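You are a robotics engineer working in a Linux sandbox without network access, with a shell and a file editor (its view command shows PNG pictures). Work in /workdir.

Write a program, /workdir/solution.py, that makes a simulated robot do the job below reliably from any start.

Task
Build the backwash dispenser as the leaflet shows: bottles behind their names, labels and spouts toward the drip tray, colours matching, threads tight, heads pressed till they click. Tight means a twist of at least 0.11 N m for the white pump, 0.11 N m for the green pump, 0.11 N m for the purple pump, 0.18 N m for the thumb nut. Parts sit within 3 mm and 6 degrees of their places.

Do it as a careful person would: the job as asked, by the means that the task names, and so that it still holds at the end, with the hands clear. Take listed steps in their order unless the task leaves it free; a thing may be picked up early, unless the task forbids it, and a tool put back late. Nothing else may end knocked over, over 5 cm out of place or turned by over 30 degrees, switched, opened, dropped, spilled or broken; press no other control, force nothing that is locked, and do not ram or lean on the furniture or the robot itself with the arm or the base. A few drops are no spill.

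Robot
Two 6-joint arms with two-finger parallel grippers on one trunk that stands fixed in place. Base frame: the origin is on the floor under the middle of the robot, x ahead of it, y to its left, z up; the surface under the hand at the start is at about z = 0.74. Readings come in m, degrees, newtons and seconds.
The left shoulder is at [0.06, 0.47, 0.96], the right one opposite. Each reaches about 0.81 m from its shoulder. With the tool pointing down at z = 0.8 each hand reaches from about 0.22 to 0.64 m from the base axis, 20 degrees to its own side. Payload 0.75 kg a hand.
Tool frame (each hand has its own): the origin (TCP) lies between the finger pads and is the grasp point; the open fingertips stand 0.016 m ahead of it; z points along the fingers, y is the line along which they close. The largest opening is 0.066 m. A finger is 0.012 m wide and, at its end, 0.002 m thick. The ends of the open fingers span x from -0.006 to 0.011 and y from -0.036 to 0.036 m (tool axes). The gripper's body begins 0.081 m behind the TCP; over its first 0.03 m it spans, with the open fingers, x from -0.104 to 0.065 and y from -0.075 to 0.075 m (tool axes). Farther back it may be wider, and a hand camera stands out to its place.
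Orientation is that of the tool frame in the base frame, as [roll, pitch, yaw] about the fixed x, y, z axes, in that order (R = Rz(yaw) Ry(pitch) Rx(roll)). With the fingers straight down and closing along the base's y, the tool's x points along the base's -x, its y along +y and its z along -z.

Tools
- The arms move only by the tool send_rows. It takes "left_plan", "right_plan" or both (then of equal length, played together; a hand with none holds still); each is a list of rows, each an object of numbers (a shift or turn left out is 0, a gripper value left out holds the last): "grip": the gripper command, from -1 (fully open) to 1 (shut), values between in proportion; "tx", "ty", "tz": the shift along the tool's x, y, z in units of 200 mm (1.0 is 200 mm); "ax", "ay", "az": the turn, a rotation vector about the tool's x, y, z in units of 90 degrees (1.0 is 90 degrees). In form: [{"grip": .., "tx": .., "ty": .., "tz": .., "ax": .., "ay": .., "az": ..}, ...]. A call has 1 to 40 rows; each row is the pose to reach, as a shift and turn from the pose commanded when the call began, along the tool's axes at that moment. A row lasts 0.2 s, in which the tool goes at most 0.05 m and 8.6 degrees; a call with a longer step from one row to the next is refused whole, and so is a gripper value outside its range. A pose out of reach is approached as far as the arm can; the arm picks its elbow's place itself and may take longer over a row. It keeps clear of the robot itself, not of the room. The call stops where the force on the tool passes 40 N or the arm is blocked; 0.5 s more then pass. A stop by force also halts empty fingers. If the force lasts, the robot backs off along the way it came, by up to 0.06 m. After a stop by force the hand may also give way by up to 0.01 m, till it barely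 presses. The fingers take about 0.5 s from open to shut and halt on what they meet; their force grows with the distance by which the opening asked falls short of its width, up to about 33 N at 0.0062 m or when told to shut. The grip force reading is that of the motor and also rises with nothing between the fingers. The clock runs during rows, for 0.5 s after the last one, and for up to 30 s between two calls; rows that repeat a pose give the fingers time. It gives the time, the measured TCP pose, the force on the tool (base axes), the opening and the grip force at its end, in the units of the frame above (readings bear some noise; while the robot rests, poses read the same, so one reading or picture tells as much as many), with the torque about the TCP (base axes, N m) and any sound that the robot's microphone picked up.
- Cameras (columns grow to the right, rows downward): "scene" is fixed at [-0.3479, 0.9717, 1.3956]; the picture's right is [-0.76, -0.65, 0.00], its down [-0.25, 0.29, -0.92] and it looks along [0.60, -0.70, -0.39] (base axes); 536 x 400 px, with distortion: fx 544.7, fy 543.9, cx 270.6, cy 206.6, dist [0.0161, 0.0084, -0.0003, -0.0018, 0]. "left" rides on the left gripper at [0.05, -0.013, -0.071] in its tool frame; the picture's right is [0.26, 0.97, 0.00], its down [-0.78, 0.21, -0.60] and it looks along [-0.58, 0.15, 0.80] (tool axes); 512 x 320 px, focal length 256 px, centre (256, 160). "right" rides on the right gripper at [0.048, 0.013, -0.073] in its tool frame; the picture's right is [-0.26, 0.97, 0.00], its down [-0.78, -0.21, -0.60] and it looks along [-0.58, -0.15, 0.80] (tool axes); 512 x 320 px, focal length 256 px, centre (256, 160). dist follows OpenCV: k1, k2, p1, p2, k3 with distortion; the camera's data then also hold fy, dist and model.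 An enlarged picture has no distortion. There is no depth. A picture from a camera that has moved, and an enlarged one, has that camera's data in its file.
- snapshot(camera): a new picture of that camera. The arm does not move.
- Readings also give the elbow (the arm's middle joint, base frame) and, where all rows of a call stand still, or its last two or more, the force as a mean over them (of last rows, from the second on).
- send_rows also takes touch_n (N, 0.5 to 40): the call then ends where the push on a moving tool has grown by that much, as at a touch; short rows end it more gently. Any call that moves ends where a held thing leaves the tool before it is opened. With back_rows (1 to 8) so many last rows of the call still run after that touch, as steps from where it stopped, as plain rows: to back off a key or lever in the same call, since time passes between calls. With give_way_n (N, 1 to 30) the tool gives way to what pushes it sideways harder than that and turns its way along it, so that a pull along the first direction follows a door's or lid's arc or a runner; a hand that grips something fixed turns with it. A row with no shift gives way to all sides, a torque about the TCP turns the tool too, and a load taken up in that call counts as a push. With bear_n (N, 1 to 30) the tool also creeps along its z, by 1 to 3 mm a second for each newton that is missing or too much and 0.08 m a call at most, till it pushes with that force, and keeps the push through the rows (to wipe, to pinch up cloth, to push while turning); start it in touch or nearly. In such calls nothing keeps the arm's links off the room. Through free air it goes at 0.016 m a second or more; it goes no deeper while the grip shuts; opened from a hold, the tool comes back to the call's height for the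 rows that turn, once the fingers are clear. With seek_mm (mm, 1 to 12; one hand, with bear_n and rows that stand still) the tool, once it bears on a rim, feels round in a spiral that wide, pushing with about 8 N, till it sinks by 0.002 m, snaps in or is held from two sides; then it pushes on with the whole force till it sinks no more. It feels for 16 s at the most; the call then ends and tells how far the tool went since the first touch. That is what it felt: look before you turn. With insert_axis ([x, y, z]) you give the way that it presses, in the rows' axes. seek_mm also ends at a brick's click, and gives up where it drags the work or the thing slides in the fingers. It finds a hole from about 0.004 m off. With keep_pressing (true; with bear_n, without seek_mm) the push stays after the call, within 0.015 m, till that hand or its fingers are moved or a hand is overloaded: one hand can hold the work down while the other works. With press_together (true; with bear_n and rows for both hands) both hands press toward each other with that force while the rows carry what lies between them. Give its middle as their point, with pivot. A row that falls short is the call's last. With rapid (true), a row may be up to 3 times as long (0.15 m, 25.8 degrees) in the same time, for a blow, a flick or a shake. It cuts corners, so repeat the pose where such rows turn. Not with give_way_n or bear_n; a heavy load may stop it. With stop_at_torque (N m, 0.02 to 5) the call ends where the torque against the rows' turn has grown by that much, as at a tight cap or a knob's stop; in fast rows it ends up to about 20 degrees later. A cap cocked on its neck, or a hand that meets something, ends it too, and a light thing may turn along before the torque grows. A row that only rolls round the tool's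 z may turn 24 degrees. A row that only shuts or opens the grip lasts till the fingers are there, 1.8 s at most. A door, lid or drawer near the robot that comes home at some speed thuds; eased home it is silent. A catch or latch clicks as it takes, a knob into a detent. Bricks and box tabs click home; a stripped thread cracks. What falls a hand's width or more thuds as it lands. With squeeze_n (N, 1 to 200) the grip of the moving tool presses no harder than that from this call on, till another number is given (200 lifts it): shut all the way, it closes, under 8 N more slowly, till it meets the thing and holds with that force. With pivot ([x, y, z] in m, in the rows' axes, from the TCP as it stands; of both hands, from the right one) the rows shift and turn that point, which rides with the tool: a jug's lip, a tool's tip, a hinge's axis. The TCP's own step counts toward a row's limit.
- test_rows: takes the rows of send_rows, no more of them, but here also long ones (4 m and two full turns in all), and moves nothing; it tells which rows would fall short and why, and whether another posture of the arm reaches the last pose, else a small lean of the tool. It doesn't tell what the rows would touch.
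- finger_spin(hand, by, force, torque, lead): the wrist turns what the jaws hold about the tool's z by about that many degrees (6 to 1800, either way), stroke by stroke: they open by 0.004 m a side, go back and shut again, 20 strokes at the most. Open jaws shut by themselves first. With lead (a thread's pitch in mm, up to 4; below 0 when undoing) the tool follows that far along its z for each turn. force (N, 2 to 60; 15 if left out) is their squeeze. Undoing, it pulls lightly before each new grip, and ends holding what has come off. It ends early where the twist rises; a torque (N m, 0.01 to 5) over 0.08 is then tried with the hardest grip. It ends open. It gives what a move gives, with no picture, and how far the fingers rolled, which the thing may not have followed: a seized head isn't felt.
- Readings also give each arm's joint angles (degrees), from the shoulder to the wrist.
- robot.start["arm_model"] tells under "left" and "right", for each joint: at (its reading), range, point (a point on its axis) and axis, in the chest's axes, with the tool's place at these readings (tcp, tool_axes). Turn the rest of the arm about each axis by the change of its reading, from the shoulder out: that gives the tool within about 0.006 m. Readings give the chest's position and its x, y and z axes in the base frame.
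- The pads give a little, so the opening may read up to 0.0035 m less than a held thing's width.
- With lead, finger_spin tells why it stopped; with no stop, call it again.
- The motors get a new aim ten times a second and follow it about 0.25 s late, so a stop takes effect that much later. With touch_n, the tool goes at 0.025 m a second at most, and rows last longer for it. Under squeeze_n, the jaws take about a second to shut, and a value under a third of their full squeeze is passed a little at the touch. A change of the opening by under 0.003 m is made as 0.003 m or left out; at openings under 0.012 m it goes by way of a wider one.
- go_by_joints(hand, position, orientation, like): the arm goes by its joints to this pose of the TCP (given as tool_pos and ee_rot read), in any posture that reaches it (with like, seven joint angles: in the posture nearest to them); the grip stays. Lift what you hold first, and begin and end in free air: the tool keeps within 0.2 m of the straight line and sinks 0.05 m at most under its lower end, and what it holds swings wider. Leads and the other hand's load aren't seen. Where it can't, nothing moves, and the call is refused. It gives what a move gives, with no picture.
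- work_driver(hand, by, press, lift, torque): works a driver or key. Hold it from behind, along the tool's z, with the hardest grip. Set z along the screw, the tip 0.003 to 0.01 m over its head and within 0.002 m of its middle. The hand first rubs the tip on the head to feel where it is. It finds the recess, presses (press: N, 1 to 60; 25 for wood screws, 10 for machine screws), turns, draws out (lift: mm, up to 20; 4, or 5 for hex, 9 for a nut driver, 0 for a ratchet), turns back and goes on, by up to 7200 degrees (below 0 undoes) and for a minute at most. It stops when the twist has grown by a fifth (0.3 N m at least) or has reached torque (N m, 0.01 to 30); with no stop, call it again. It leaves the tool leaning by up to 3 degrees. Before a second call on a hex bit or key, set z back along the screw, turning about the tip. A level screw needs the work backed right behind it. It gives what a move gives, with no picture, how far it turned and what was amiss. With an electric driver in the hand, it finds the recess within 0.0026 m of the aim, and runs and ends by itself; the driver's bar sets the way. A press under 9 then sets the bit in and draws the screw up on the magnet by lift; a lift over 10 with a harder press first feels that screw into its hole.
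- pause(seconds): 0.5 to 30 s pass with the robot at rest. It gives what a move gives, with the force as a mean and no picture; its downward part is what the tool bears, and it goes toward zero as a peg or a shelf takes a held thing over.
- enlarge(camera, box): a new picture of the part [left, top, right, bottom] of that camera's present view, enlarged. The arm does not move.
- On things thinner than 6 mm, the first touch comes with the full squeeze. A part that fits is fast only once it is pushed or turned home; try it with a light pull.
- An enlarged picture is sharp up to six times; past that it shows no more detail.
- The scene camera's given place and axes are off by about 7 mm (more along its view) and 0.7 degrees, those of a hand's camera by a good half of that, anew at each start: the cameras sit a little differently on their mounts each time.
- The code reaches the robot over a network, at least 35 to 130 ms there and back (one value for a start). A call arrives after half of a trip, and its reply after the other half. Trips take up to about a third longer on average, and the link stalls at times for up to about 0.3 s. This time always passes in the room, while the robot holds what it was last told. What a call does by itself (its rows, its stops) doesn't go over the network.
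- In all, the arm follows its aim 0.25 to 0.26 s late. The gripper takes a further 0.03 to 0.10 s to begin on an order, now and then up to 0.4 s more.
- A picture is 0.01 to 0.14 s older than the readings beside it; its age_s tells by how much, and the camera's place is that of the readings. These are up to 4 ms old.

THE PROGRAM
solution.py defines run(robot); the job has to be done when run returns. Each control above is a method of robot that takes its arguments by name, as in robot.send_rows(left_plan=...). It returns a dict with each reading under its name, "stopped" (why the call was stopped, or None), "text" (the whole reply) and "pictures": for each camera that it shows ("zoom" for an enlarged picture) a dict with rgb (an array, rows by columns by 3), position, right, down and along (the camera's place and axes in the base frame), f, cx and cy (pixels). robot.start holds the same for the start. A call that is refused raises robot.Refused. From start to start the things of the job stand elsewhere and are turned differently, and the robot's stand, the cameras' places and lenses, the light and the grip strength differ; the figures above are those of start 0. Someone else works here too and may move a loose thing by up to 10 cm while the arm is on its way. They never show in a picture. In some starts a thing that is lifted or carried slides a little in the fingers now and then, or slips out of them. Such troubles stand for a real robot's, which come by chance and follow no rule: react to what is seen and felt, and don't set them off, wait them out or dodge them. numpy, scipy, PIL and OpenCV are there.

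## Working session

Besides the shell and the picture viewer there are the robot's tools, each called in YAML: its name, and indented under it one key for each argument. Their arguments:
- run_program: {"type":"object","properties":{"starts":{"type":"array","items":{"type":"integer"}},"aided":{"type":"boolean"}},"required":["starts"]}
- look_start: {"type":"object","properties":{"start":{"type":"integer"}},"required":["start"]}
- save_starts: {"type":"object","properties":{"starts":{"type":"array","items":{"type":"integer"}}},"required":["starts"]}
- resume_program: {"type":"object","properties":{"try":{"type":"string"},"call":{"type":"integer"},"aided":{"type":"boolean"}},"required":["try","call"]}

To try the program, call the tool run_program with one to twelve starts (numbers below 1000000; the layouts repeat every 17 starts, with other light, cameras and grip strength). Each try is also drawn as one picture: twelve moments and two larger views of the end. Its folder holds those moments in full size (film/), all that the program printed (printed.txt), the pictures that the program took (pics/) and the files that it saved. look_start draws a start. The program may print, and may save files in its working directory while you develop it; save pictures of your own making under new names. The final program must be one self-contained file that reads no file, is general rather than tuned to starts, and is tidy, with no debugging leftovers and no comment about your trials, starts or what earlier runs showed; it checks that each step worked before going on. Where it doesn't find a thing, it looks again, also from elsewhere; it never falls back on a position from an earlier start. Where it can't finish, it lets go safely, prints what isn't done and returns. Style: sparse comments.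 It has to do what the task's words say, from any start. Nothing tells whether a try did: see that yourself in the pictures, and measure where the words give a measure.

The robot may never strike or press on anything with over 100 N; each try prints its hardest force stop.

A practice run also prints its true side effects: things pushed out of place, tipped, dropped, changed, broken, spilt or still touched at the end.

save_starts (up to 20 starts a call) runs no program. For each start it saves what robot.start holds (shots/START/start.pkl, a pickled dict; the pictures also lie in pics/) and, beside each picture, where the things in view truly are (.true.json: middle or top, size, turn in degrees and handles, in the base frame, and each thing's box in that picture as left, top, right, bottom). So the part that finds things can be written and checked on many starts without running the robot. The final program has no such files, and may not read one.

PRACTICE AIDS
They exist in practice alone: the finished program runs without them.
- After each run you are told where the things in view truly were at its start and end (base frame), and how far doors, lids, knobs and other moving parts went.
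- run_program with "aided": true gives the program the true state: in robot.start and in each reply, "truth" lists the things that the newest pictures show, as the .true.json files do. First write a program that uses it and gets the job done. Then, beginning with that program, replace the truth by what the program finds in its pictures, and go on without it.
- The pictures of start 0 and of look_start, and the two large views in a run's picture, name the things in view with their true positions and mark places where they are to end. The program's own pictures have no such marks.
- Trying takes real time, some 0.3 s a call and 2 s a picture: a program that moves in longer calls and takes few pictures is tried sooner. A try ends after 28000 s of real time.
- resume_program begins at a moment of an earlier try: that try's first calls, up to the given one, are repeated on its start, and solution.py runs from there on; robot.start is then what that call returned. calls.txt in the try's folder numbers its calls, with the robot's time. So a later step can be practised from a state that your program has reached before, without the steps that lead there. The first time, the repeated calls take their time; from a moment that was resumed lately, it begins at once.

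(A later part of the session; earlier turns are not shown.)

```bash
cd /workdir && cat src/h_find.py
```

```text
# ---------------------------------------------------------------- finding things

# For each kind: the tint of its bulk, that patch's height, least width and greatest distance from the middle (mm),
# and the step and period of the turns to try.
LOOKS = dict(holder=(WOOD, 105, 18, 90, 6, 180), bottle=(AMBER, 70, 25, 45, 10, 90),
             bar=(WHITE, 22, 20, 130, 3, 180), tray=(DARK, 10, 25, 95, 4, 180), grid=(WHITE | DARK, 12, 20, 95, 4, 180),
             pump=(OWN, 20, 13, 16, 6, 360), head=(OWN, 14, 12, 12, 12, 360), nut=(BRASS, 12, 10, 14, 360, 360))
SMALL, ROUND = ('pump', 'head', 'nut'), ('pump', 'nut')
OVERTURNED = {kind: shift(z=z * MM) @ turn(EX, 180) for kind, z in dict(nut=21.6, head=31, bottle=95).items()}
LABELS = dict(white=((-0.04, 0.07), 0.055), green=((-0.29, -0.15), 0.15), purple=((0.13, 0.5), 0.22))


def grounded(shape, T):
    return shift(z=-apply(T, shape.corners)[:, 2].min()) @ T


def restings(part):
    """How a thing may lie, with its bulk over the origin."""
    if part.kind == 'pump':
        lying = [(17, 83), (17, 91), (17, 101), (29, 76)] + part.fallen * [(19, 114), (22, 128), (26, 143)]
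        return [shift(z=z * MM) @ turn(EY, tilt) @ shift(z=-10 * MM) for z, tilt in lying]
    sides = dict(bottle=[turn(EY, tilt) for tilt in (76, 90, 106)], nut=[turn(EY, tilt) for tilt in (39, 90, 180)],
                 head=[turn(EY, -19), turn(EX, 180)] + [turn(EX, 83 * k) @ turn(EZ, 13 * k) for k in (-1, 1)])
    bulk = shift(z=-part.shape.middle[2])
    return ([shift(z=z * MM) for z in ((14, 0) if part.kind == 'bar' else (0,))]
            + [grounded(part.shape, T @ bulk) for T in part.fallen * sides.get(part.kind, [])])


def looseness(part):
    spin = 0.01 if part.kind in ROUND else 5
    return spread(4, (5, 5, spin)) if part.kind == 'pump' or part.fallen else spread((4, 4, 0.2), (0.1, 0.1, spin))


def overlap(a, b):
    """How deep two bodies reach into each other, in mm."""
    if norm(a.middle - b.middle) > a.shape.radius + b.shape.radius + 0.01:
        return -10.0
    return -min(u.shape.distance(apply(inv(u.T) @ v.T, v.shape.points)).min() for u, v in ((a, b), (b, a))) / MM


def silhouette(pic, bodies):
    mask = np.zeros(pic.size[::-1], np.uint8)
    for body in bodies:
        for hull in body.shape.hulls:
            X = apply(body.T, hull)
            if pic.local(X)[:, 2].max() > 0:
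                cv2.fillConvexPoly(mask, cv2.convexHull(np.clip(pic.project(X), -3e4, 3e4).astype(np.int32)), 1)
    return cv2.dilate(mask, np.ones((7, 7))) > 0


class World(Bearings):
    """Knows where the things are; self.things holds those that are found."""

    def __init__(self, robot):
        super().__init__(robot)
        kinds = ['holder', 'bottle', 'bottle', 'bottle', 'tray', 'grid', 'bar', 'nut', 'nut']
        self.parts = [Part(kind, np.eye(4)) for kind in kinds]
        self.parts += [Part(kind, np.eye(4), colour) for colour in reversed(TINTS) for kind in ('pump', 'head')]
        self.names = Node(np.eye(4), self.stand, SHAPES['names'])
        self.rough = set()

    def all(self, kind, colour=None):
        return [part for part in self.parts if part.kind == kind and colour in (None, part.colour)]

    def missing(self):
        return [part for part in self.parts if part not in self.things]

    def loose(self):
        return [part for part in self.parts if part in self.things and not part.parent]

    def solids(self, part):
        return [b for b in self.things if b is not part and b.kind not in ('leaflet', 'rest')]

    def seeds(self, arm, wide, part):
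        """Places where the picture shows enough of the part's colour and no known thing accounts for it."""
        tint, height, width, reach = LOOKS[part.kind][:4]
        beneath = ['stand', 'tray', 'holder'] * (part.kind in SMALL)
        if part.fallen and not tint & DARK:
            beneath += ['stand', 'tray', 'grid', 'rest'] + ['bar'] * (part.colour != 'white')
        beneath += ['pump', 'head'] * (part.kind == 'nut')
        known = [arm.fingers] + [self.names] * (not part.fallen) + [b for b in self.things if b.kind not in beneath]
        X = wide.lift(np.dstack(np.meshgrid(*map(np.arange, wide.size))), TABLE + height * MM)
        mask = (wide.tints & (tint or TINTS[part.colour]) > 0) & ~silhouette(wide, known) & (self.inland(X) > -0.02)
        mask &= norm(X - wide.camera.p) < 0.6
        mask = cv2.morphologyEx(mask.astype(np.uint8), cv2.MORPH_CLOSE, np.ones((5, 5)))
        thick = 2 * cv2.distanceTransform(np.pad(mask, 1), cv2.DIST_L2, 3)[1:-1, 1:-1] * wide.local(X)[..., 2] / wide.f
        merit = np.where(thick > width * MM, np.minimum(thick / (width * MM), 2.2) + thick, 0)
        if part.colour == 'white':
            merit *= np.exp(2 * wide.shades[..., 2])
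        for _ in range(3):
            if merit.max() > 0:
                seed = X.reshape(-1, 3)[merit.argmax()]
                merit[norm(X - seed) < max(1.3 * reach, 25) * MM] = 0
                yield seed
        if part.fallen and wide.inside(wide.project(np.r_[part.p[:2], TABLE])):
            yield np.r_[part.p[:2], TABLE + height * MM]

    def guesses(self, wide, part, seed):
        """Poses in which the part would show at the seed."""
        step, period = LOOKS[part.kind][4:]
        for z in (0, 11, 20, 30, 114) if part.fallen else (0,):
            p = np.r_[wide.lift(wide.project(seed), seed[2] + z * MM)[:2], TABLE + z * MM]
            if not z or min(b.shape.distance(apply(inv(b.T), [p]))[0] for b in self.solids(part)) < part.shape.radius / 2:
                for T in restings(part):
                    yaws = range(0, period, step) if abs(T[2, 2]) > 0.99 else range(0, 360, min(step, 15))
                    yield from (flat(*p, yaw) @ T for yaw in yaws)

    def coloured(self, wide, part):
        """The share of the part that shows its colours; zero if the table or another part's colour shows instead."""
        X = apply(part.T, part.shape.spots)
        shown, tints = wide.shows(X, self.bodies(part)), wide.at(wide.tints, X)
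        votes = {colour: (tints & tint > 0)[shown & (part.shape.tints == OWN)].sum() for colour, tint in TINTS.items()}
        bare = (tints == BARE)[shown].sum() > (0.3 if part.kind in ('grid', *SMALL) else 0.12) * shown.sum()
        if bare or max(votes.values()) > votes.get(part.colour, 0):
            return 0
        return (tints & part.tints > 0)[shown].sum() / max(shown.sum(), 1)

    def likeness(self, wide, part, fit):
        """How far edges and colours bear a part out; zero if they, or its place, speak against it."""
        colours = self.coloured(wide, part)
        in_view = wide.shows(apply(part.T, part.shape.edges[::4, :3]), self.bodies(part)).mean()
        if fit.score(part) < 0.74 or colours < 0.35 or in_view < 0.5 or norm(part.middle - wide.camera.p) > 0.75:
            return 0
        pushed = [b for b in self.loose() if part.fallen and (part.kind not in SMALL or b.colour != part.colour)]
        sunk = max(overlap(part, b) / (3 if b in pushed else 1) for b in self.solids(part))
        buried = (TABLE - apply(part.T, part.shape.corners)[:, 2].min()) / MM
        if sunk > 8 or buried > 20 or self.inland(part.middle) < -0.07:
            return 0
        if part.kind == 'bar' and not part.fallen:
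            rests = [b for b in self.things if b.kind == 'rest']
            on_rest = all((np.abs(apply(inv(b.T), part.p)[:2]) < (0.03, 0.1)).all() for b in rests)
            if on_rest != (part.p[2] > TABLE + 7 * MM):
                return 0
        return max(fit.score(part) + 0.3 * colours - 0.015 * part.fallen * max(abs(max(sunk, buried)) - 3, 0), 0)

    def locate(self, arm, wide, part, poses, reach):
        """Tries the poses, each slid by up to some mm, and keeps the best if the pictures bear it out."""
        others, hand, best = self.bodies(part), arm.hand.rel, (0, 0, part.T)
        found = search(wide, part, poses, reach, others, 2 if part.kind in SMALL else 4, 3)
        found = [T for score, T in found if score > max(0.3, found[0][0] - 0.08)]
        if not found:
            return False
        pics = arm.enlarge(wide, np.vstack([apply(T, part.shape.corners) for T in found])) or [wide]
        if part.kind not in SMALL:
            step = 1.5 * MM / norm(part.shape.corners[:, :2]).max() / DEG
            poses = [about(apply(T, part.shape.middle), turn(EZ, k * step)) @ T for T in found for k in range(-4, 5)]
            found = [T for _, T in search(pics[0], part, poses, 9, others, 1.2, 4)]
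        if part.fallen and part.kind in OVERTURNED:
            found += [T @ OVERTURNED[part.kind] for T in found]
            found += [about(apply(T, part.shape.middle), turn(axis, angle)) @ T
                      for T in found for axis in (EX, EY, EZ) for angle in pm(0.2 / part.shape.radius)]
        for part.T in found:
            for span in (6, 2.5):
                fit = Fit(pics, [part], {part: looseness(part), arm.hand: spread((1, 1, 2.5), 0.3)}, others, span,
                          {arm.hand: hand})
            likeness = self.likeness(wide, part, fit)
            best = max(best, (likeness * fit.seen.get(part, 0) ** (0.15 * part.fallen), likeness, part.T), key=lambda b: b[0])
            arm.hand.rel = hand
        _, likeness, part.T = best
        if likeness:
            whole = wide.shows(apply(part.T, part.shape.spots), [arm.fingers]).all()
            near = norm(wide.camera.p - part.middle) < 0.42
            (self.rough.discard if whole and near and likeness > 1.05 else self.rough.add)(part)
        return likeness > 0

    def discover(self, arm, wide):
        failed = set()
        for part in self.missing():
            for seed in () if repr(part) in failed else self.seeds(arm, wide, part):
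                if self.locate(arm, wide, part, list(self.guesses(wide, part, seed)), LOOKS[part.kind][3]):
                    self.rough.update(b for b in self.loose() if part.fallen and overlap(part, b) > -8)
                    self.things.append(part)
                    break
            else:
                failed.add(repr(part))
        self.read_labels(wide)

    def lose(self, part):
        self.things.remove(part)
        part.attach(None)
        if part.kind == 'bottle':
            part.shape, part.colour, part.faces = SHAPES['bottle'], None, {0, 1, 2, 3}

    def survey(self, near=None):
        """Looks over the bench, from ever new places, till nothing is missing."""
        X = apply(self.bench, [(x, y, 0.015) for x in np.arange(-0.26, 0.3, 0.03) for y in np.arange(-0.6, 0.61, 0.03)])

        def around(point):
            return np.exp(-(norm((X - point)[:, :2]) / 0.13) ** 2)
        weights = np.ones(len(X)) if near is None else 0.004 + around(near)
        for view in itertools.count():
            missing = self.missing()
            if not missing or (view > 23 and missing == self.all('holder')):
                self.parts = [part for part in self.parts if part not in missing]
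                self.floor = TABLE
                return
            if view == 32:
                raise Trouble(f'cannot find: {missing}')
            self.floor = TABLE + (0.13 if any(part.shape.hi[2] > 0.1 for part in missing) else 0.06)
            if view == 3 and near is not None:
                self.rough.update(p for p in self.loose() if norm((p.middle - near)[:2]) < 0.12)
            if view in (10, 20):
                weights = np.sqrt(weights)
                for part in missing:
                    part.fallen |= view > 10 and near is not None and part.kind != 'holder'
                for part in [p for p in self.loose() if view > 10 or p in self.rough]:
                    if self.missing() and not self.recheck(part):
                        weights, self.floor = weights + around(part.middle), TABLE + 0.13
            targets = X[self.chance.choice(len(X), 9, p=weights / weights.sum())]
            views = [(self.vantage(arm, X, weights * (0.6 if arm in self.parked else 1), targets,
                                   (0.33 if view < 12 else 0.26,), self.things), arm) for arm in self.arms]
            (_, q), arm = max(views, key=lambda v: v[0][0])
            self.go(arm, q)
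            wide = arm.picture()
            self.discover(arm, wide)
            c = wide.local(X)
            seen = arm.sees(c) * np.minimum(0.33 / norm(c), 1) ** 2
            weights *= 1 - seen * np.where(hidden(arm.camera.p, X, self.things), 0.35, 0.8)

    def view(self, part):
        """Takes a wide picture from where the part shows best."""
        X = apply(part.T, part.shape.middle + 1.25 * (part.shape.points[::7] - part.shape.middle))
        X[:, 2] = np.maximum(X[:, 2], TABLE + 0.01)
        far = 0.18 + part.shape.radius * 0.8
        targets = part.middle + self.chance.normal(0, (0.02, 0.02, 0), (2, 3))

        def wish(Q, C):
            """A new place, and not from straight above, where metal glares."""
            return np.minimum(0.7 + np.abs(Q - arm.q).max(1) / 100, np.where(unit(C[:, :3, 3] - part.middle)[:, 2] > 0.93, 0.7, 1))
        views = []
        for arm in self.arms:
            views.append((self.vantage(arm, X, 0.85 if arm in self.parked else 1, targets, far * np.array([1, 1.3, 1.7]),
                                       self.solids(part), far, wish), arm))
        (_, q), arm = max(views, key=lambda v: v[0][0])
        self.go(arm, q)
        return arm, arm.picture()

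    def recheck(self, part):
        arm, wide = self.view(part)
        poses = [about(part.middle, turn(EZ, k * LOOKS[part.kind][4])) @ part.T for k in (-1, 0, 1)]
        if self.locate(arm, wide, part, poses, LOOKS[part.kind][3] * 0.6 + 20 if part in self.rough else 20):
            self.read_labels(wide)
            return True
        self.lose(part)
        self.discover(arm, wide)
        return False

    def inspect(self, part):
        """Looks closely at a part that lies on the bench, and for it if it is gone."""
        for _ in range(3):
            if part in self.things and self.recheck(part):
                return
            self.survey(part.middle)

    def regain(self):
        for part in self.missing():
            self.survey(part.middle)

    def label(self, bottle, face):
        """Points on the label if it is on this face, and the way the face looks."""
        F = bottle.T @ turn(EZ, 90 * face)
        return apply(F, np.array([(-27.5, y, z) for z in range(23, 75, 7) for y in range(-10, 11, 5)]) * MM), -F[:3, 0]

    def read_labels(self, wide):
        bottles = [bottle for bottle in self.all('bottle') if bottle in self.things]
        for bottle in bottles:
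            if bottle.shape is SHAPES['labelled']:
                continue
            probe = Node(bottle.T, None, bottle.shape)
            for span in (8, 3):
                fit = Fit([wide], [probe], {probe: spread((5, 5, 1), (0.3, 0.3, 1))}, self.bodies(bottle), span)
            for face in range(4) if fit.score(probe) > 0.6 else ():
                X, normal = self.label(probe, face)
                shown = wide.shows(X, self.bodies(bottle))
                if shown.mean() > 0.4 and unit(wide.camera.p - X.mean(0)) @ normal > 0.22:
                    shades = wide.at(wide.shades, X[shown])
                    r, b, _ = np.median(shades[shades[:, 2] >= np.median(shades[:, 2])], axis=0)
                    for colour, (hue, slack) in LABELS.items():
                        if norm(np.subtract((r, b), hue)) < slack and self.all('bottle', colour) in ([], [bottle]):
                            bottle.colour, bottle.faces, bottle.shape = colour, {face}, SHAPES['labelled']
                    sure = len(bottles) == 3 and norm(wide.camera.p - bottle.middle) < 0.4
                    if r > 0.03 and b < 0.05 and sure and len(bottle.faces) > 1:
                        bottle.faces.discard(face)
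            if len(bottle.faces) == 1:
                bottle.T, bottle.faces = bottle.T @ turn(EZ, 90 * bottle.faces.pop()), {0}
        unread = [bottle for bottle in self.all('bottle') if not bottle.colour]
        if len(unread) == 1:
            unread[0].colour, = set(LABELS) - {bottle.colour for bottle in self.all('bottle')}

    def seek_label(self, bottle):
        """Looks at the faces not yet seen; tells whether the label is known after that."""
        for face in list(bottle.faces) * 2:
            if face in bottle.faces and not (bottle.colour and len(bottle.faces) == 1):
                X, normal = self.label(bottle, face)
                targets = X.mean(0) + self.chance.normal(0, 0.04, (4, 3))
                views = [(self.vantage(arm, X, 1 / len(X), targets, (0.17, 0.22, 0.3), self.things, 0.3,
                                       lambda Q, C: np.clip(unit(C[:, :3, 3] - X.mean(0)) @ normal - 0.25, 0, 0.3)), arm)
                         for arm in self.arms]
                (gain, q), arm = max(views, key=lambda v: v[0][0])
                if gain > 0.005:
                    self.go(arm, q)
                    self.read_labels(arm.picture())
        return bottle.colour and len(bottle.faces) == 1

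    def explore(self):
        for part in self.loose():
            self.lose(part)
        self.calibrate()
        self.bench = self.stand.T
        self.bounds = self.stand.p[1] - 0.55, self.stand.p[1] + 0.7
        self.survey()
        outermost = min(apply(part.T, part.shape.corners)[:, 1].min() for part in self.parts)
        self.bounds = min(self.bounds[0], outermost - 0.13), self.bounds[1]
        for part in self.parts:
            if part in self.rough:
                self.inspect(part)
        bar, = self.all('bar')
        self.things.append(Part('rest', flat(*bar.p[:2], TABLE, yaw_of(bar.T))))
```

View /workdir/runs/044_start176/film.png

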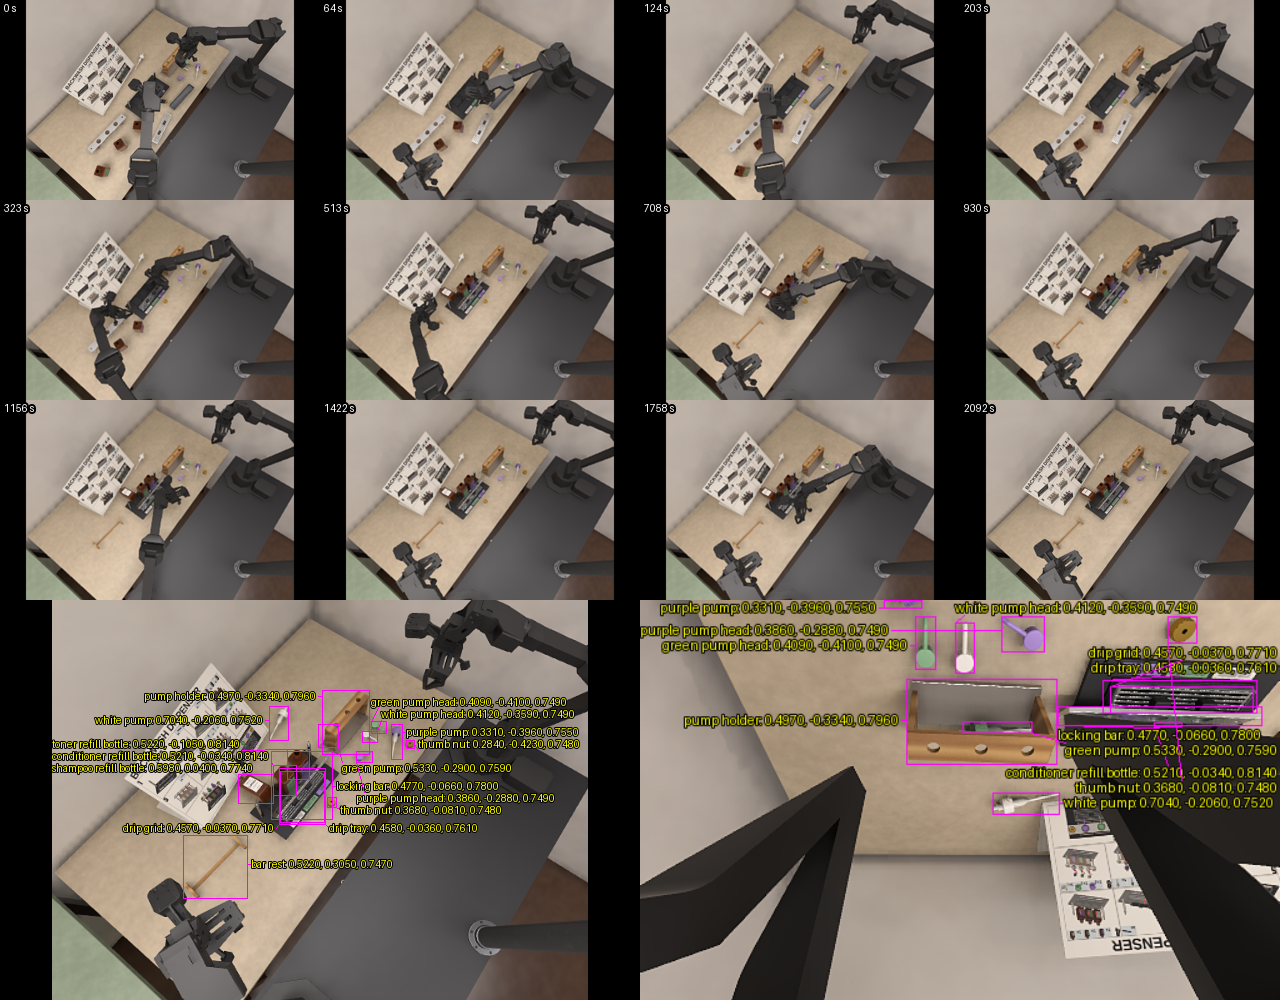

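```bash
cd /workdir && cat src/l_job.py src/k_fit.py
```

```text
# ---------------------------------------------------------------- the job

MOST_TOW = 0.04, 12       # how far the stand may be drawn and turned


def dispenser_shape(s):
    s.box(pm(26, ROW), pm(144), (0, 170))


class Job(Fitting):
    def post_grasp(self, arm, step):
        post = apply(self.stand.T, (ROW * MM, arm.side * POST * MM, 0.05))
        here, there, best = self.space(), self.space(*self.assembly()), (np.inf, None)
        for aside, lean in itertools.product(range(-40, 41, 10), range(45, 81, 5)):
            H = shift(*post) @ pinch((0, 0, 0), pointing(heading(post - arm.shoulder) + aside, lean), 6)
            cost = here.way_out(arm, H, 28)[0] + there.way_out(arm, shift(*step) @ H, 28)[0] + abs(aside) / 100
            best = min(best, (cost, H), key=lambda b: b[0])
        return best[1]

    def best_stand(self, effort):
        """The pose near its first one in which the stand makes for the least effort."""
        home, best = self.stand.T, (effort(), None)
        for share, turned in itertools.product((0.5, 1), (0, -0.5, 0.5, -1, 1)):
            self.stand.T = shift(-share * MOST_TOW[0]) @ self.bench @ turn(EZ, share * turned * MOST_TOW[1])
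            hit = [b for b in self.things if b not in self.assembly() and overlap(b, self.stand) > -6]
            cost = 2 + share + abs(turned) + len(hit)
            if cost < best[0] and self.stand.p[0] < home[0, 3] and all(b.kind in SMALL for b in hit):
                best = min(best, (cost + effort(), self.stand.T), key=lambda b: b[0])
        self.stand.T = home
        return best[1]

    def tow(self, effort):
        """Draws the stand a few centimetres nearer, post by post, if that spares much effort."""
        goal = Node(self.best_stand(effort), None, self.stand.shape)
        if goal.rel is None:
            return
        for part in self.loose():
            if overlap(part, goal) > -6:
                self.set_aside(part, [goal])
        self.draw_stand(goal)

    def draw_stand(self, goal):
        for arm in self.arms * 2:
            post, pivot = [np.array([ROW, side * POST, 0]) * MM for side in (arm.side, -arm.side)]
            step = apply(goal.T, post) - apply(self.stand.T, post)
            H = self.post_grasp(arm, step) if step[0] < -0.012 else None
            if H is not None:
                self.reach_for(arm, None, H, 28)
                arm.settle(H, margins(1.5, 2), tries=3)
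                arm.grip(0)
                if arm.gap > 8:
                    start, post, pivot = arm.hand.p, *apply(self.stand.T, [post, pivot])
                    self.haul(arm, shift(*step[:2]) @ arm.hand.T)
                    went = (arm.hand.p - start) * (1, 1, 0)
                    self.stand.T = shift(*went) @ about(post, align(post - pivot, post + went - pivot)) @ self.stand.T
                arm.grip(28, rows=2)
                self.withdraw(arm, None)
                self.watch(arm, apply(self.stand.T, self.stand.shape.corners))

    def clear_stand(self):
        """Moves what lies on the stand or would be shut in behind the dispenser."""
        dispenser = Node(np.eye(4), self.stand, built(dispenser_shape))
        self.regain()
        for part in self.loose():
            def effort(*extra):
                return self.access(part, self.loose(), extra)[0]
            if part.kind in SMALL and effort() > 12:
                self.tow(effort)
            if part.kind in SMALL and (overlap(part, self.stand) > -3 or effort(dispenser) > effort() + 2):
                self.set_aside(part, [dispenser])

    def stretch(self):
        """How awkward the bar and the pumps will be to fit."""
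        move = self.plan(*self.all('bar'))
        far = [min(norm((self.place(pump)[:3, 3] - arm.shoulder)[:2]) for arm in self.arms) for pump in self.all('pump')]
        return (move.cost if move else 50) + max(max(far) - 0.69, 0) / 0.007

    def return_holder(self):
        while self.holder_trail:
            holder, = self.all('holder')
            self.inspect(holder)
            self.drag(holder, self.holder_trail[-1])
            self.holder_trail.pop()

    def free_hand(self, arm):
        """After a trouble: puts back what the hand still holds, and backs off."""
        part = arm.held
        if part and part.kind != 'holder' and arm.empty:
            self.release(arm).fallen = True
            if self.depth_in_seat(part):
                part.T = shift(z=(self.place(part) - part.T)[2, 3] + 6 * MM * (part.kind in SMALL)) @ part.T
            else:
                self.lose(part)
        elif part and part.kind != 'holder':
            self.attempt(self.lift, arm, self.depth_in_seat(part) + 0.005)
            return self.lay_down(arm, *arm.origin)
        elif part:
            self.rough.add(self.release(arm))
        elif arm.gap < WIDEST - 3:
            arm.grip(arm.gap + LET_GO, rows=2)
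        if arm.gap < WIDEST - 3 or self.space().hand_room(arm, arm.hand.T, WIDEST) < 10:
            self.withdraw(arm, part)

    def attempt(self, step, *arguments):
        try:
            step(*arguments)
            return True
        except Exception as trouble:
            print(f'Trouble: {trouble}.')
            return False

    def persist(self, step, *arguments):
        """Does a step, and does it again after a trouble; tells whether it got done."""
        for _ in range(7):
            if self.attempt(step, *arguments):
                return True
            if not all(any(self.attempt(self.free_hand, arm) for _ in range(3)) for arm in self.arms):
                break
        return False

    def agenda(self):
        """The steps in the leaflet's order."""
        yield 'finding the parts', self.explore
        yield 'clearing the stand', self.clear_stand
        for kind in RISE:
            parts = sorted(self.all(kind), key=lambda part: part.colour != 'green' if kind in SMALL else SLOT.get(part.colour, 0))
            for part in parts:
                yield f'fitting the {part}', self.install, part
                if kind == 'pump':
                    yield f'tightening the {part}', self.screw, part
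                if kind == 'head':
                    yield f'pressing the {part} home', self.push_home, part
                    yield f'aiming the {part}', self.aim, part
            if kind == 'bottle':
                yield 'drawing the stand within reach', self.tow, self.stretch
            for part in parts if kind == 'nut' else ():
                yield 'tightening a nut', self.screw, part
        for head in self.all('head'):
            yield f'checking the {head}', self.review, head

    def review(self, head):
        """Looks once more at a head, which the work on its neighbours may have moved."""
        if not self.examine(head):
            raise Trouble(f'the {head} is off its place')
        self.aim(head)

    def rest(self):
        for arm in self.arms:
            self.go(arm, arm.parking)

    def build(self):
        for name, *step in self.agenda():
            if not self.persist(*step):
                print(f'Not done: {name}, and the steps after it.')
                break
        if not self.persist(self.return_holder):
            print('Not done: putting the holder back.')
        self.persist(self.rest)


def run(robot):
    cv2.setNumThreads(1)
    Job(robot).build()


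# ---------------------------------------------------------------- fitting parts

# How far over its seat a part meets the rim and is past it (mm), and how nearly square it has to be (degrees).
ENTRY = dict(tray=(6.3, 4.6, (0.6, 1.2, 0.4)), grid=(14, 8, (0.7, 1.5, 0.3)), bottle=(9.5, 4.5, (1, 1, 1)),
             bar=(28, 8, (0.5, 1.2, 0.2)), nut=(12, 10, (1, 1, 5)), pump=(14, 10.5, (1, 1, 5)), head=(11, 9, (1, 1, 1)))
BENEATH = dict(grid='tray', pump='bottle', head='pump')
# For threaded parts: height, width and depth of the grasp (mm), the squeeze to tighten with and the twist asked for.
THREADED = dict(nut=(12, 27, 9, 200, 0.18), pump=(12, 33.4, 8, 25, 0.11))
DRAG = 0.09     # N m that the joints' friction adds to a twist


class Fitting(Fetching):
    def off(self, part, goal=None):
        """How far the part is from a pose, else from its place, in that pose's axes, in mm and degrees."""
        offsets = [twist(inv(T) @ part.T) / margins(1, 1) for T in (self.goals(part) if goal is None else [goal])]
        return min(offsets, key=lambda d: abs(d[5]))

    def seated(self, part, height=2.0, turned=5.1):
        return (np.abs(self.off(part)) < (2.9, 2.9, height, 4, 4, turned)).all()

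    def seat(self, part, goal):
        """The part's goal as a node that rides on what the part is to sit on."""
        base = self.all(BENEATH[part.kind], part.colour)[0] if part.kind in BENEATH else self.stand
        play = (0, 0) if base is self.stand else (base.p - self.place(base)[:3, 3])[:2]
        return Node(inv(base.T) @ shift(*play) @ goal, base)

    def over(self, arm, seat, height):
        return self.carrying(arm, shift(z=height * MM) @ seat.T)

    def oversee(self, arm, part, seat):
        """Measures a part at its seat with the other camera in a new place; tells whether it showed."""
        for _ in range(2):
            self.watch(arm, np.vstack([apply(T, part.shape.corners * (1.2, 1.1, 1)) for T in (part.T, shift(z=0.02) @ seat.T)]))
            if self.sight(arm, part, seat) > 0.6:
                return True
        return False

    def dip(self, arm, pump, seat):
        """Lowers a pump's tube through the bottle's neck."""
        tip = -0.1 * EZ
        for _ in range(5):
            for _ in range(3):
                arm.settle(self.over(arm, seat, 122), margins((1.5, 1.5, 4), 2), apply(arm.load, tip), 2)
                self.sight(arm, pump, seat)
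                if norm(apply(inv(seat.T) @ pump.T, tip)[:2]) < 3 * MM:
                    break
            arm.slide(self.over(arm, seat, 96), 0.1, free=False)
            self.sight(arm, pump, seat)
            if self.off(pump, seat.T)[2] < 106 and norm(apply(inv(seat.T) @ pump.T, tip)[:2]) < 9 * MM:
                arm.slide(self.over(arm, seat, 55), 0.15)
                return self.sight(arm, pump, seat)
            arm.slide(shift(z=0.025) @ arm.hand.T, 0.15)
        raise Trouble(f'the tube of the {pump} does not go in')

    def enter(self, arm, part, seat):
        """Lowers the held part past the rim of its seat."""
        entry, inside, degrees = ENTRY[part.kind]
        scale, ends = margins((0.7, 0.7, 2), degrees), np.outer(pm(part.shape.hi[1]), EY)
        for attempt in range(6):
            arm.slide(self.over(arm, seat, entry + 9), 0.12)
            self.sight(arm, part, seat)
            H, point = self.over(arm, seat, 0), arm.load[:3, 3]
            for radius in (1.6, 2.2 + 0.3 * attempt):
                if not arm.sink(H, scale, point) and self.off(part, seat.T)[2] > (inside if part.kind in SMALL else 2):
                    arm.wiggle(H, point, 3, radius, 0.4)
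            shown = self.sight(arm, part, seat) > 0.55
            heights = apply(inv(seat.T) @ part.T, ends * (part.kind not in SMALL))[:, 2] / MM
            if shown and heights.max() < inside and norm(self.off(part, seat.T)[:2]) < 4.5:
                return
            if part.kind in ('tray', 'grid') and np.ptp(heights) > 3:
                seat.rel = seat.rel @ shift(*1.2 * MM * unit(ends[heights.argmin()]))
            arm.slide(self.over(arm, seat, entry + 16), 0.12)
            if attempt % 2:
                self.oversee(arm, part, seat)
        raise Trouble(f'the {part} does not go in')

    def lodged(self, part):
        return self.seated(part, ENTRY[part.kind][1], 45) if part.kind in SMALL else self.seated(part)

    def examine(self, part):
        """Looks afresh whether a part that is near its seat lies in it."""
        part.attach(None)
        arm, _ = self.view(part)
        goal = min(self.goals(part), key=lambda T: abs(self.off(part, T)[5]))
        part.fallen = not (self.find_stand(arm) and self.oversee(arm, part, self.seat(part, goal)) and self.lodged(part))
        part.attach(None if part.fallen else self.stand)
        return not part.fallen

    def install(self, part):
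        if part.fallen and self.depth_in_seat(part) and part in self.things and self.examine(part):
            return
        arm, goal = self.bring(part)
        seat = self.seat(part, goal)
        if not self.oversee(arm, part, seat):
            raise Trouble(f'the {part} does not show in the fingers')
        if part.kind == 'pump':
            self.dip(arm, part, seat)
        self.link.heard = ''
        self.enter(arm, part, seat)
        if part.kind in THREADED:
            H = arm.hand.T
            self.swing(arm, shift(z=-2 * MM) @ H, part.p, 0, self.arc(arm, H, part, self.space(part, arm=arm), 4)[0], free=False)
        if part.kind == 'head':
            self.press(arm, self.carrying(arm, seat.T), arm.load[:3, 3], (16, 24))
        arm.relax()
        self.withdraw(arm, self.release(arm, self.stand))
        part.fallen = False
        if not (self.sight(arm, part, seat) > 0.6 and self.lodged(part)) and not self.examine(part):
            raise Trouble(f'the {part} does not sit right')

    def clicked(self):
        return 'snap' in self.link.heard or 'click' in self.link.heard

    def press(self, arm, H, point, forces):
        for force in forces:
            if not self.clicked():
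                arm.wiggle(H, point, force, rows=5)

    def push_home(self, head):
        """Presses a head that has not clicked yet with the shut fingers."""
        if not self.clicked():
            arm, G, arc = self.wrench(self.all('pump', head.colour)[0])
            H = shift(*head.p) @ pinch((0, 0, 23), turn(EZ, -arc / 2) @ frame(G), 16)
            self.reach_for(arm, head, H, 0)
            arm.settle(H, margins(1.5, 3), tries=2)
            self.press(arm, H, (PAD * MM, 0, 16 * MM), (22, 30, 38))
            arm.slide(shift(z=0.03) @ H)
            arm.grip(WIDEST)
            self.find_hand(arm, {head: spread((0.5, 0.5, 5), 1)}, 9)
        if not self.clicked():
            raise Trouble(f'the {head} does not click')

    def aim(self, head):
        """Turns a head that is home till its spout points to the tray."""
        for _ in range(3):
            if abs(self.off(head)[5]) < 2.5:
                return
            move = Planner(self.arms, head, self.space(head)).direct(head.T, self.goals(head), 0)
            if not move:
                break
            arm, seat = move.arm, self.seat(head, move.goal)
            self.reach_for(arm, head, head.T @ move.grasp, move.gap)
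            arm.settle(head.T @ move.grasp, margins(1.2, 1.5), tries=4)
            arm.grip(0, 15)
            self.oversee(arm, head, seat)
            for _ in range(3):
                if abs(self.off(head)[5]) > 1:
                    self.swing(arm, arm.hand.T, head.p, 0, -self.off(head)[5], 0.25, free=False)
                    self.sight(arm, head, seat)
            arm.grip(move.gap, rows=2)
            self.withdraw(arm, head)
            self.sight(arm, head, seat)
        if abs(self.off(head)[5]) > 5:
            raise Trouble(f'the spout of the {head} points aside')

    def arc(self, arm, H, part, space, limit):
        """How far the hand can go round the part from H, clockwise and the other way."""
        turns = np.arange(-75, 76, 5)
        poses = [about(part.p, turn(EZ, a)) @ H for a in turns]
        Q = arm.joints(poses)
        ends = []
        for step in (-1, 1):
            k = len(turns) // 2
            while (0 <= k + step < len(turns) and strain(Q[k + step]) < limit and np.abs(Q[k + step] - Q[k]).max() < 15
                   and space.hand_room(arm, poses[k + step], int(THREADED[part.kind][1] + LET_GO)) > 2.5):
                k += step
            ends.append(turns[k])
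        return ends

    def swing(self, arm, H, axis, start, end, speed=1.0, **options):
        turns = np.linspace(start, end, int(abs(end - start) / 4) + 2)[1:]
        return arm.follow(arm.joints([about(axis, turn(EZ, a)) @ H for a in turns]), speed, **options)

    def wrench(self, part):
        """The arm, the grasp and the length of the best stroke for turning the part."""
        z, _, depth = THREADED[part.kind][:3]
        space, best = self.space(part, *self.all('head', part.colour)), (0, None, None, 0)
        for arm, lean, aside in itertools.product(self.arms, range(0, 76, 5), (-30, 0, 30)):
            G = pinch((0, 0, z), pointing(heading(part.p - arm.shoulder) + aside, lean), depth)
            H = shift(*self.place(part)[:3, 3]) @ G
            for limit in (1.5, 3, 5) if strain(arm.joints(H)) < 4 else ():
                lo, hi = self.arc(arm, H, part, space, limit)
                merit = (hi - lo) ** 0.5 / (1 + (lean / 80) ** 2 + limit / 12)
                best = max(best, (merit, arm, turn(EZ, hi) @ G, hi - lo), key=lambda b: b[0])
        if best[3] < 15:
            raise Trouble(f'there is no room to turn the {part}')
        return best[1:]

    def screw(self, part):
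        """Runs the part down its thread with a light grip, then tightens it with a firm one."""
        arm, G, arc = self.wrench(part)
        _, width, _, squeeze, torque = THREADED[part.kind]
        gap, turned, twists = int(width + LET_GO), 0, [0, 0]

        def stroke(squeeze, length, speed, **options):
            self.find_hand(arm, {part: spread((0.2, 0.2, 1), 0.01)})
            H = shift(*part.p) @ G
            if not arm.settle(H, margins(1.5, 2), tries=2):
                arm.sink(H, margins(1.5, 2), (0, 0, 0), patience=2)
            arm.grip(0, squeeze)
            if abs(arm.gap - width) > 4:
                raise Trouble(f'the fingers miss the {part}')
            stopped = self.swing(arm, shift(z=-MM) @ H, part.p, 0, -min(length, arc), speed, free=False, **options)
            went, felt = yaw_of(arm.hand.T @ inv(H)), arm.torque[2] - DRAG
            arm.grip(gap)
            self.swing(arm, H, part.p, went, 0)
            return 'torque' in (stopped or ''), felt
        self.reach_for(arm, part, shift(*part.p) @ G, gap)
        while sorted(twists)[-2] < torque and len(twists) < 14 and turned < 4000:
            turned += arc
            if stroke(10, arc, 1, stop_at_torque=0.08)[0]:
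                # A stop would jolt the part backward, so firm strokes run on till the fingers slide.
                # The twist felt at their end depends on where the knurl then is.
                for length in (25, 25, 11, 18, 32):
                    if sorted(twists)[-2] < torque:
                        twists.append(stroke(squeeze, length, 0.25)[1])
        self.withdraw(arm, part)
        if max(twists) < torque / 2:
            raise Trouble(f'the {part} does not get tight')
        if max(twists) < torque:
            print(f'Not done: the fingers slide on the {part} at {max(twists):.2f} N m.')
        if not self.seated(part, 1.5):
            self.oversee(arm, part, self.seat(part, self.place(part)))
        if not self.seated(part):
            raise Trouble(f'the {part} is tight but not down')
```

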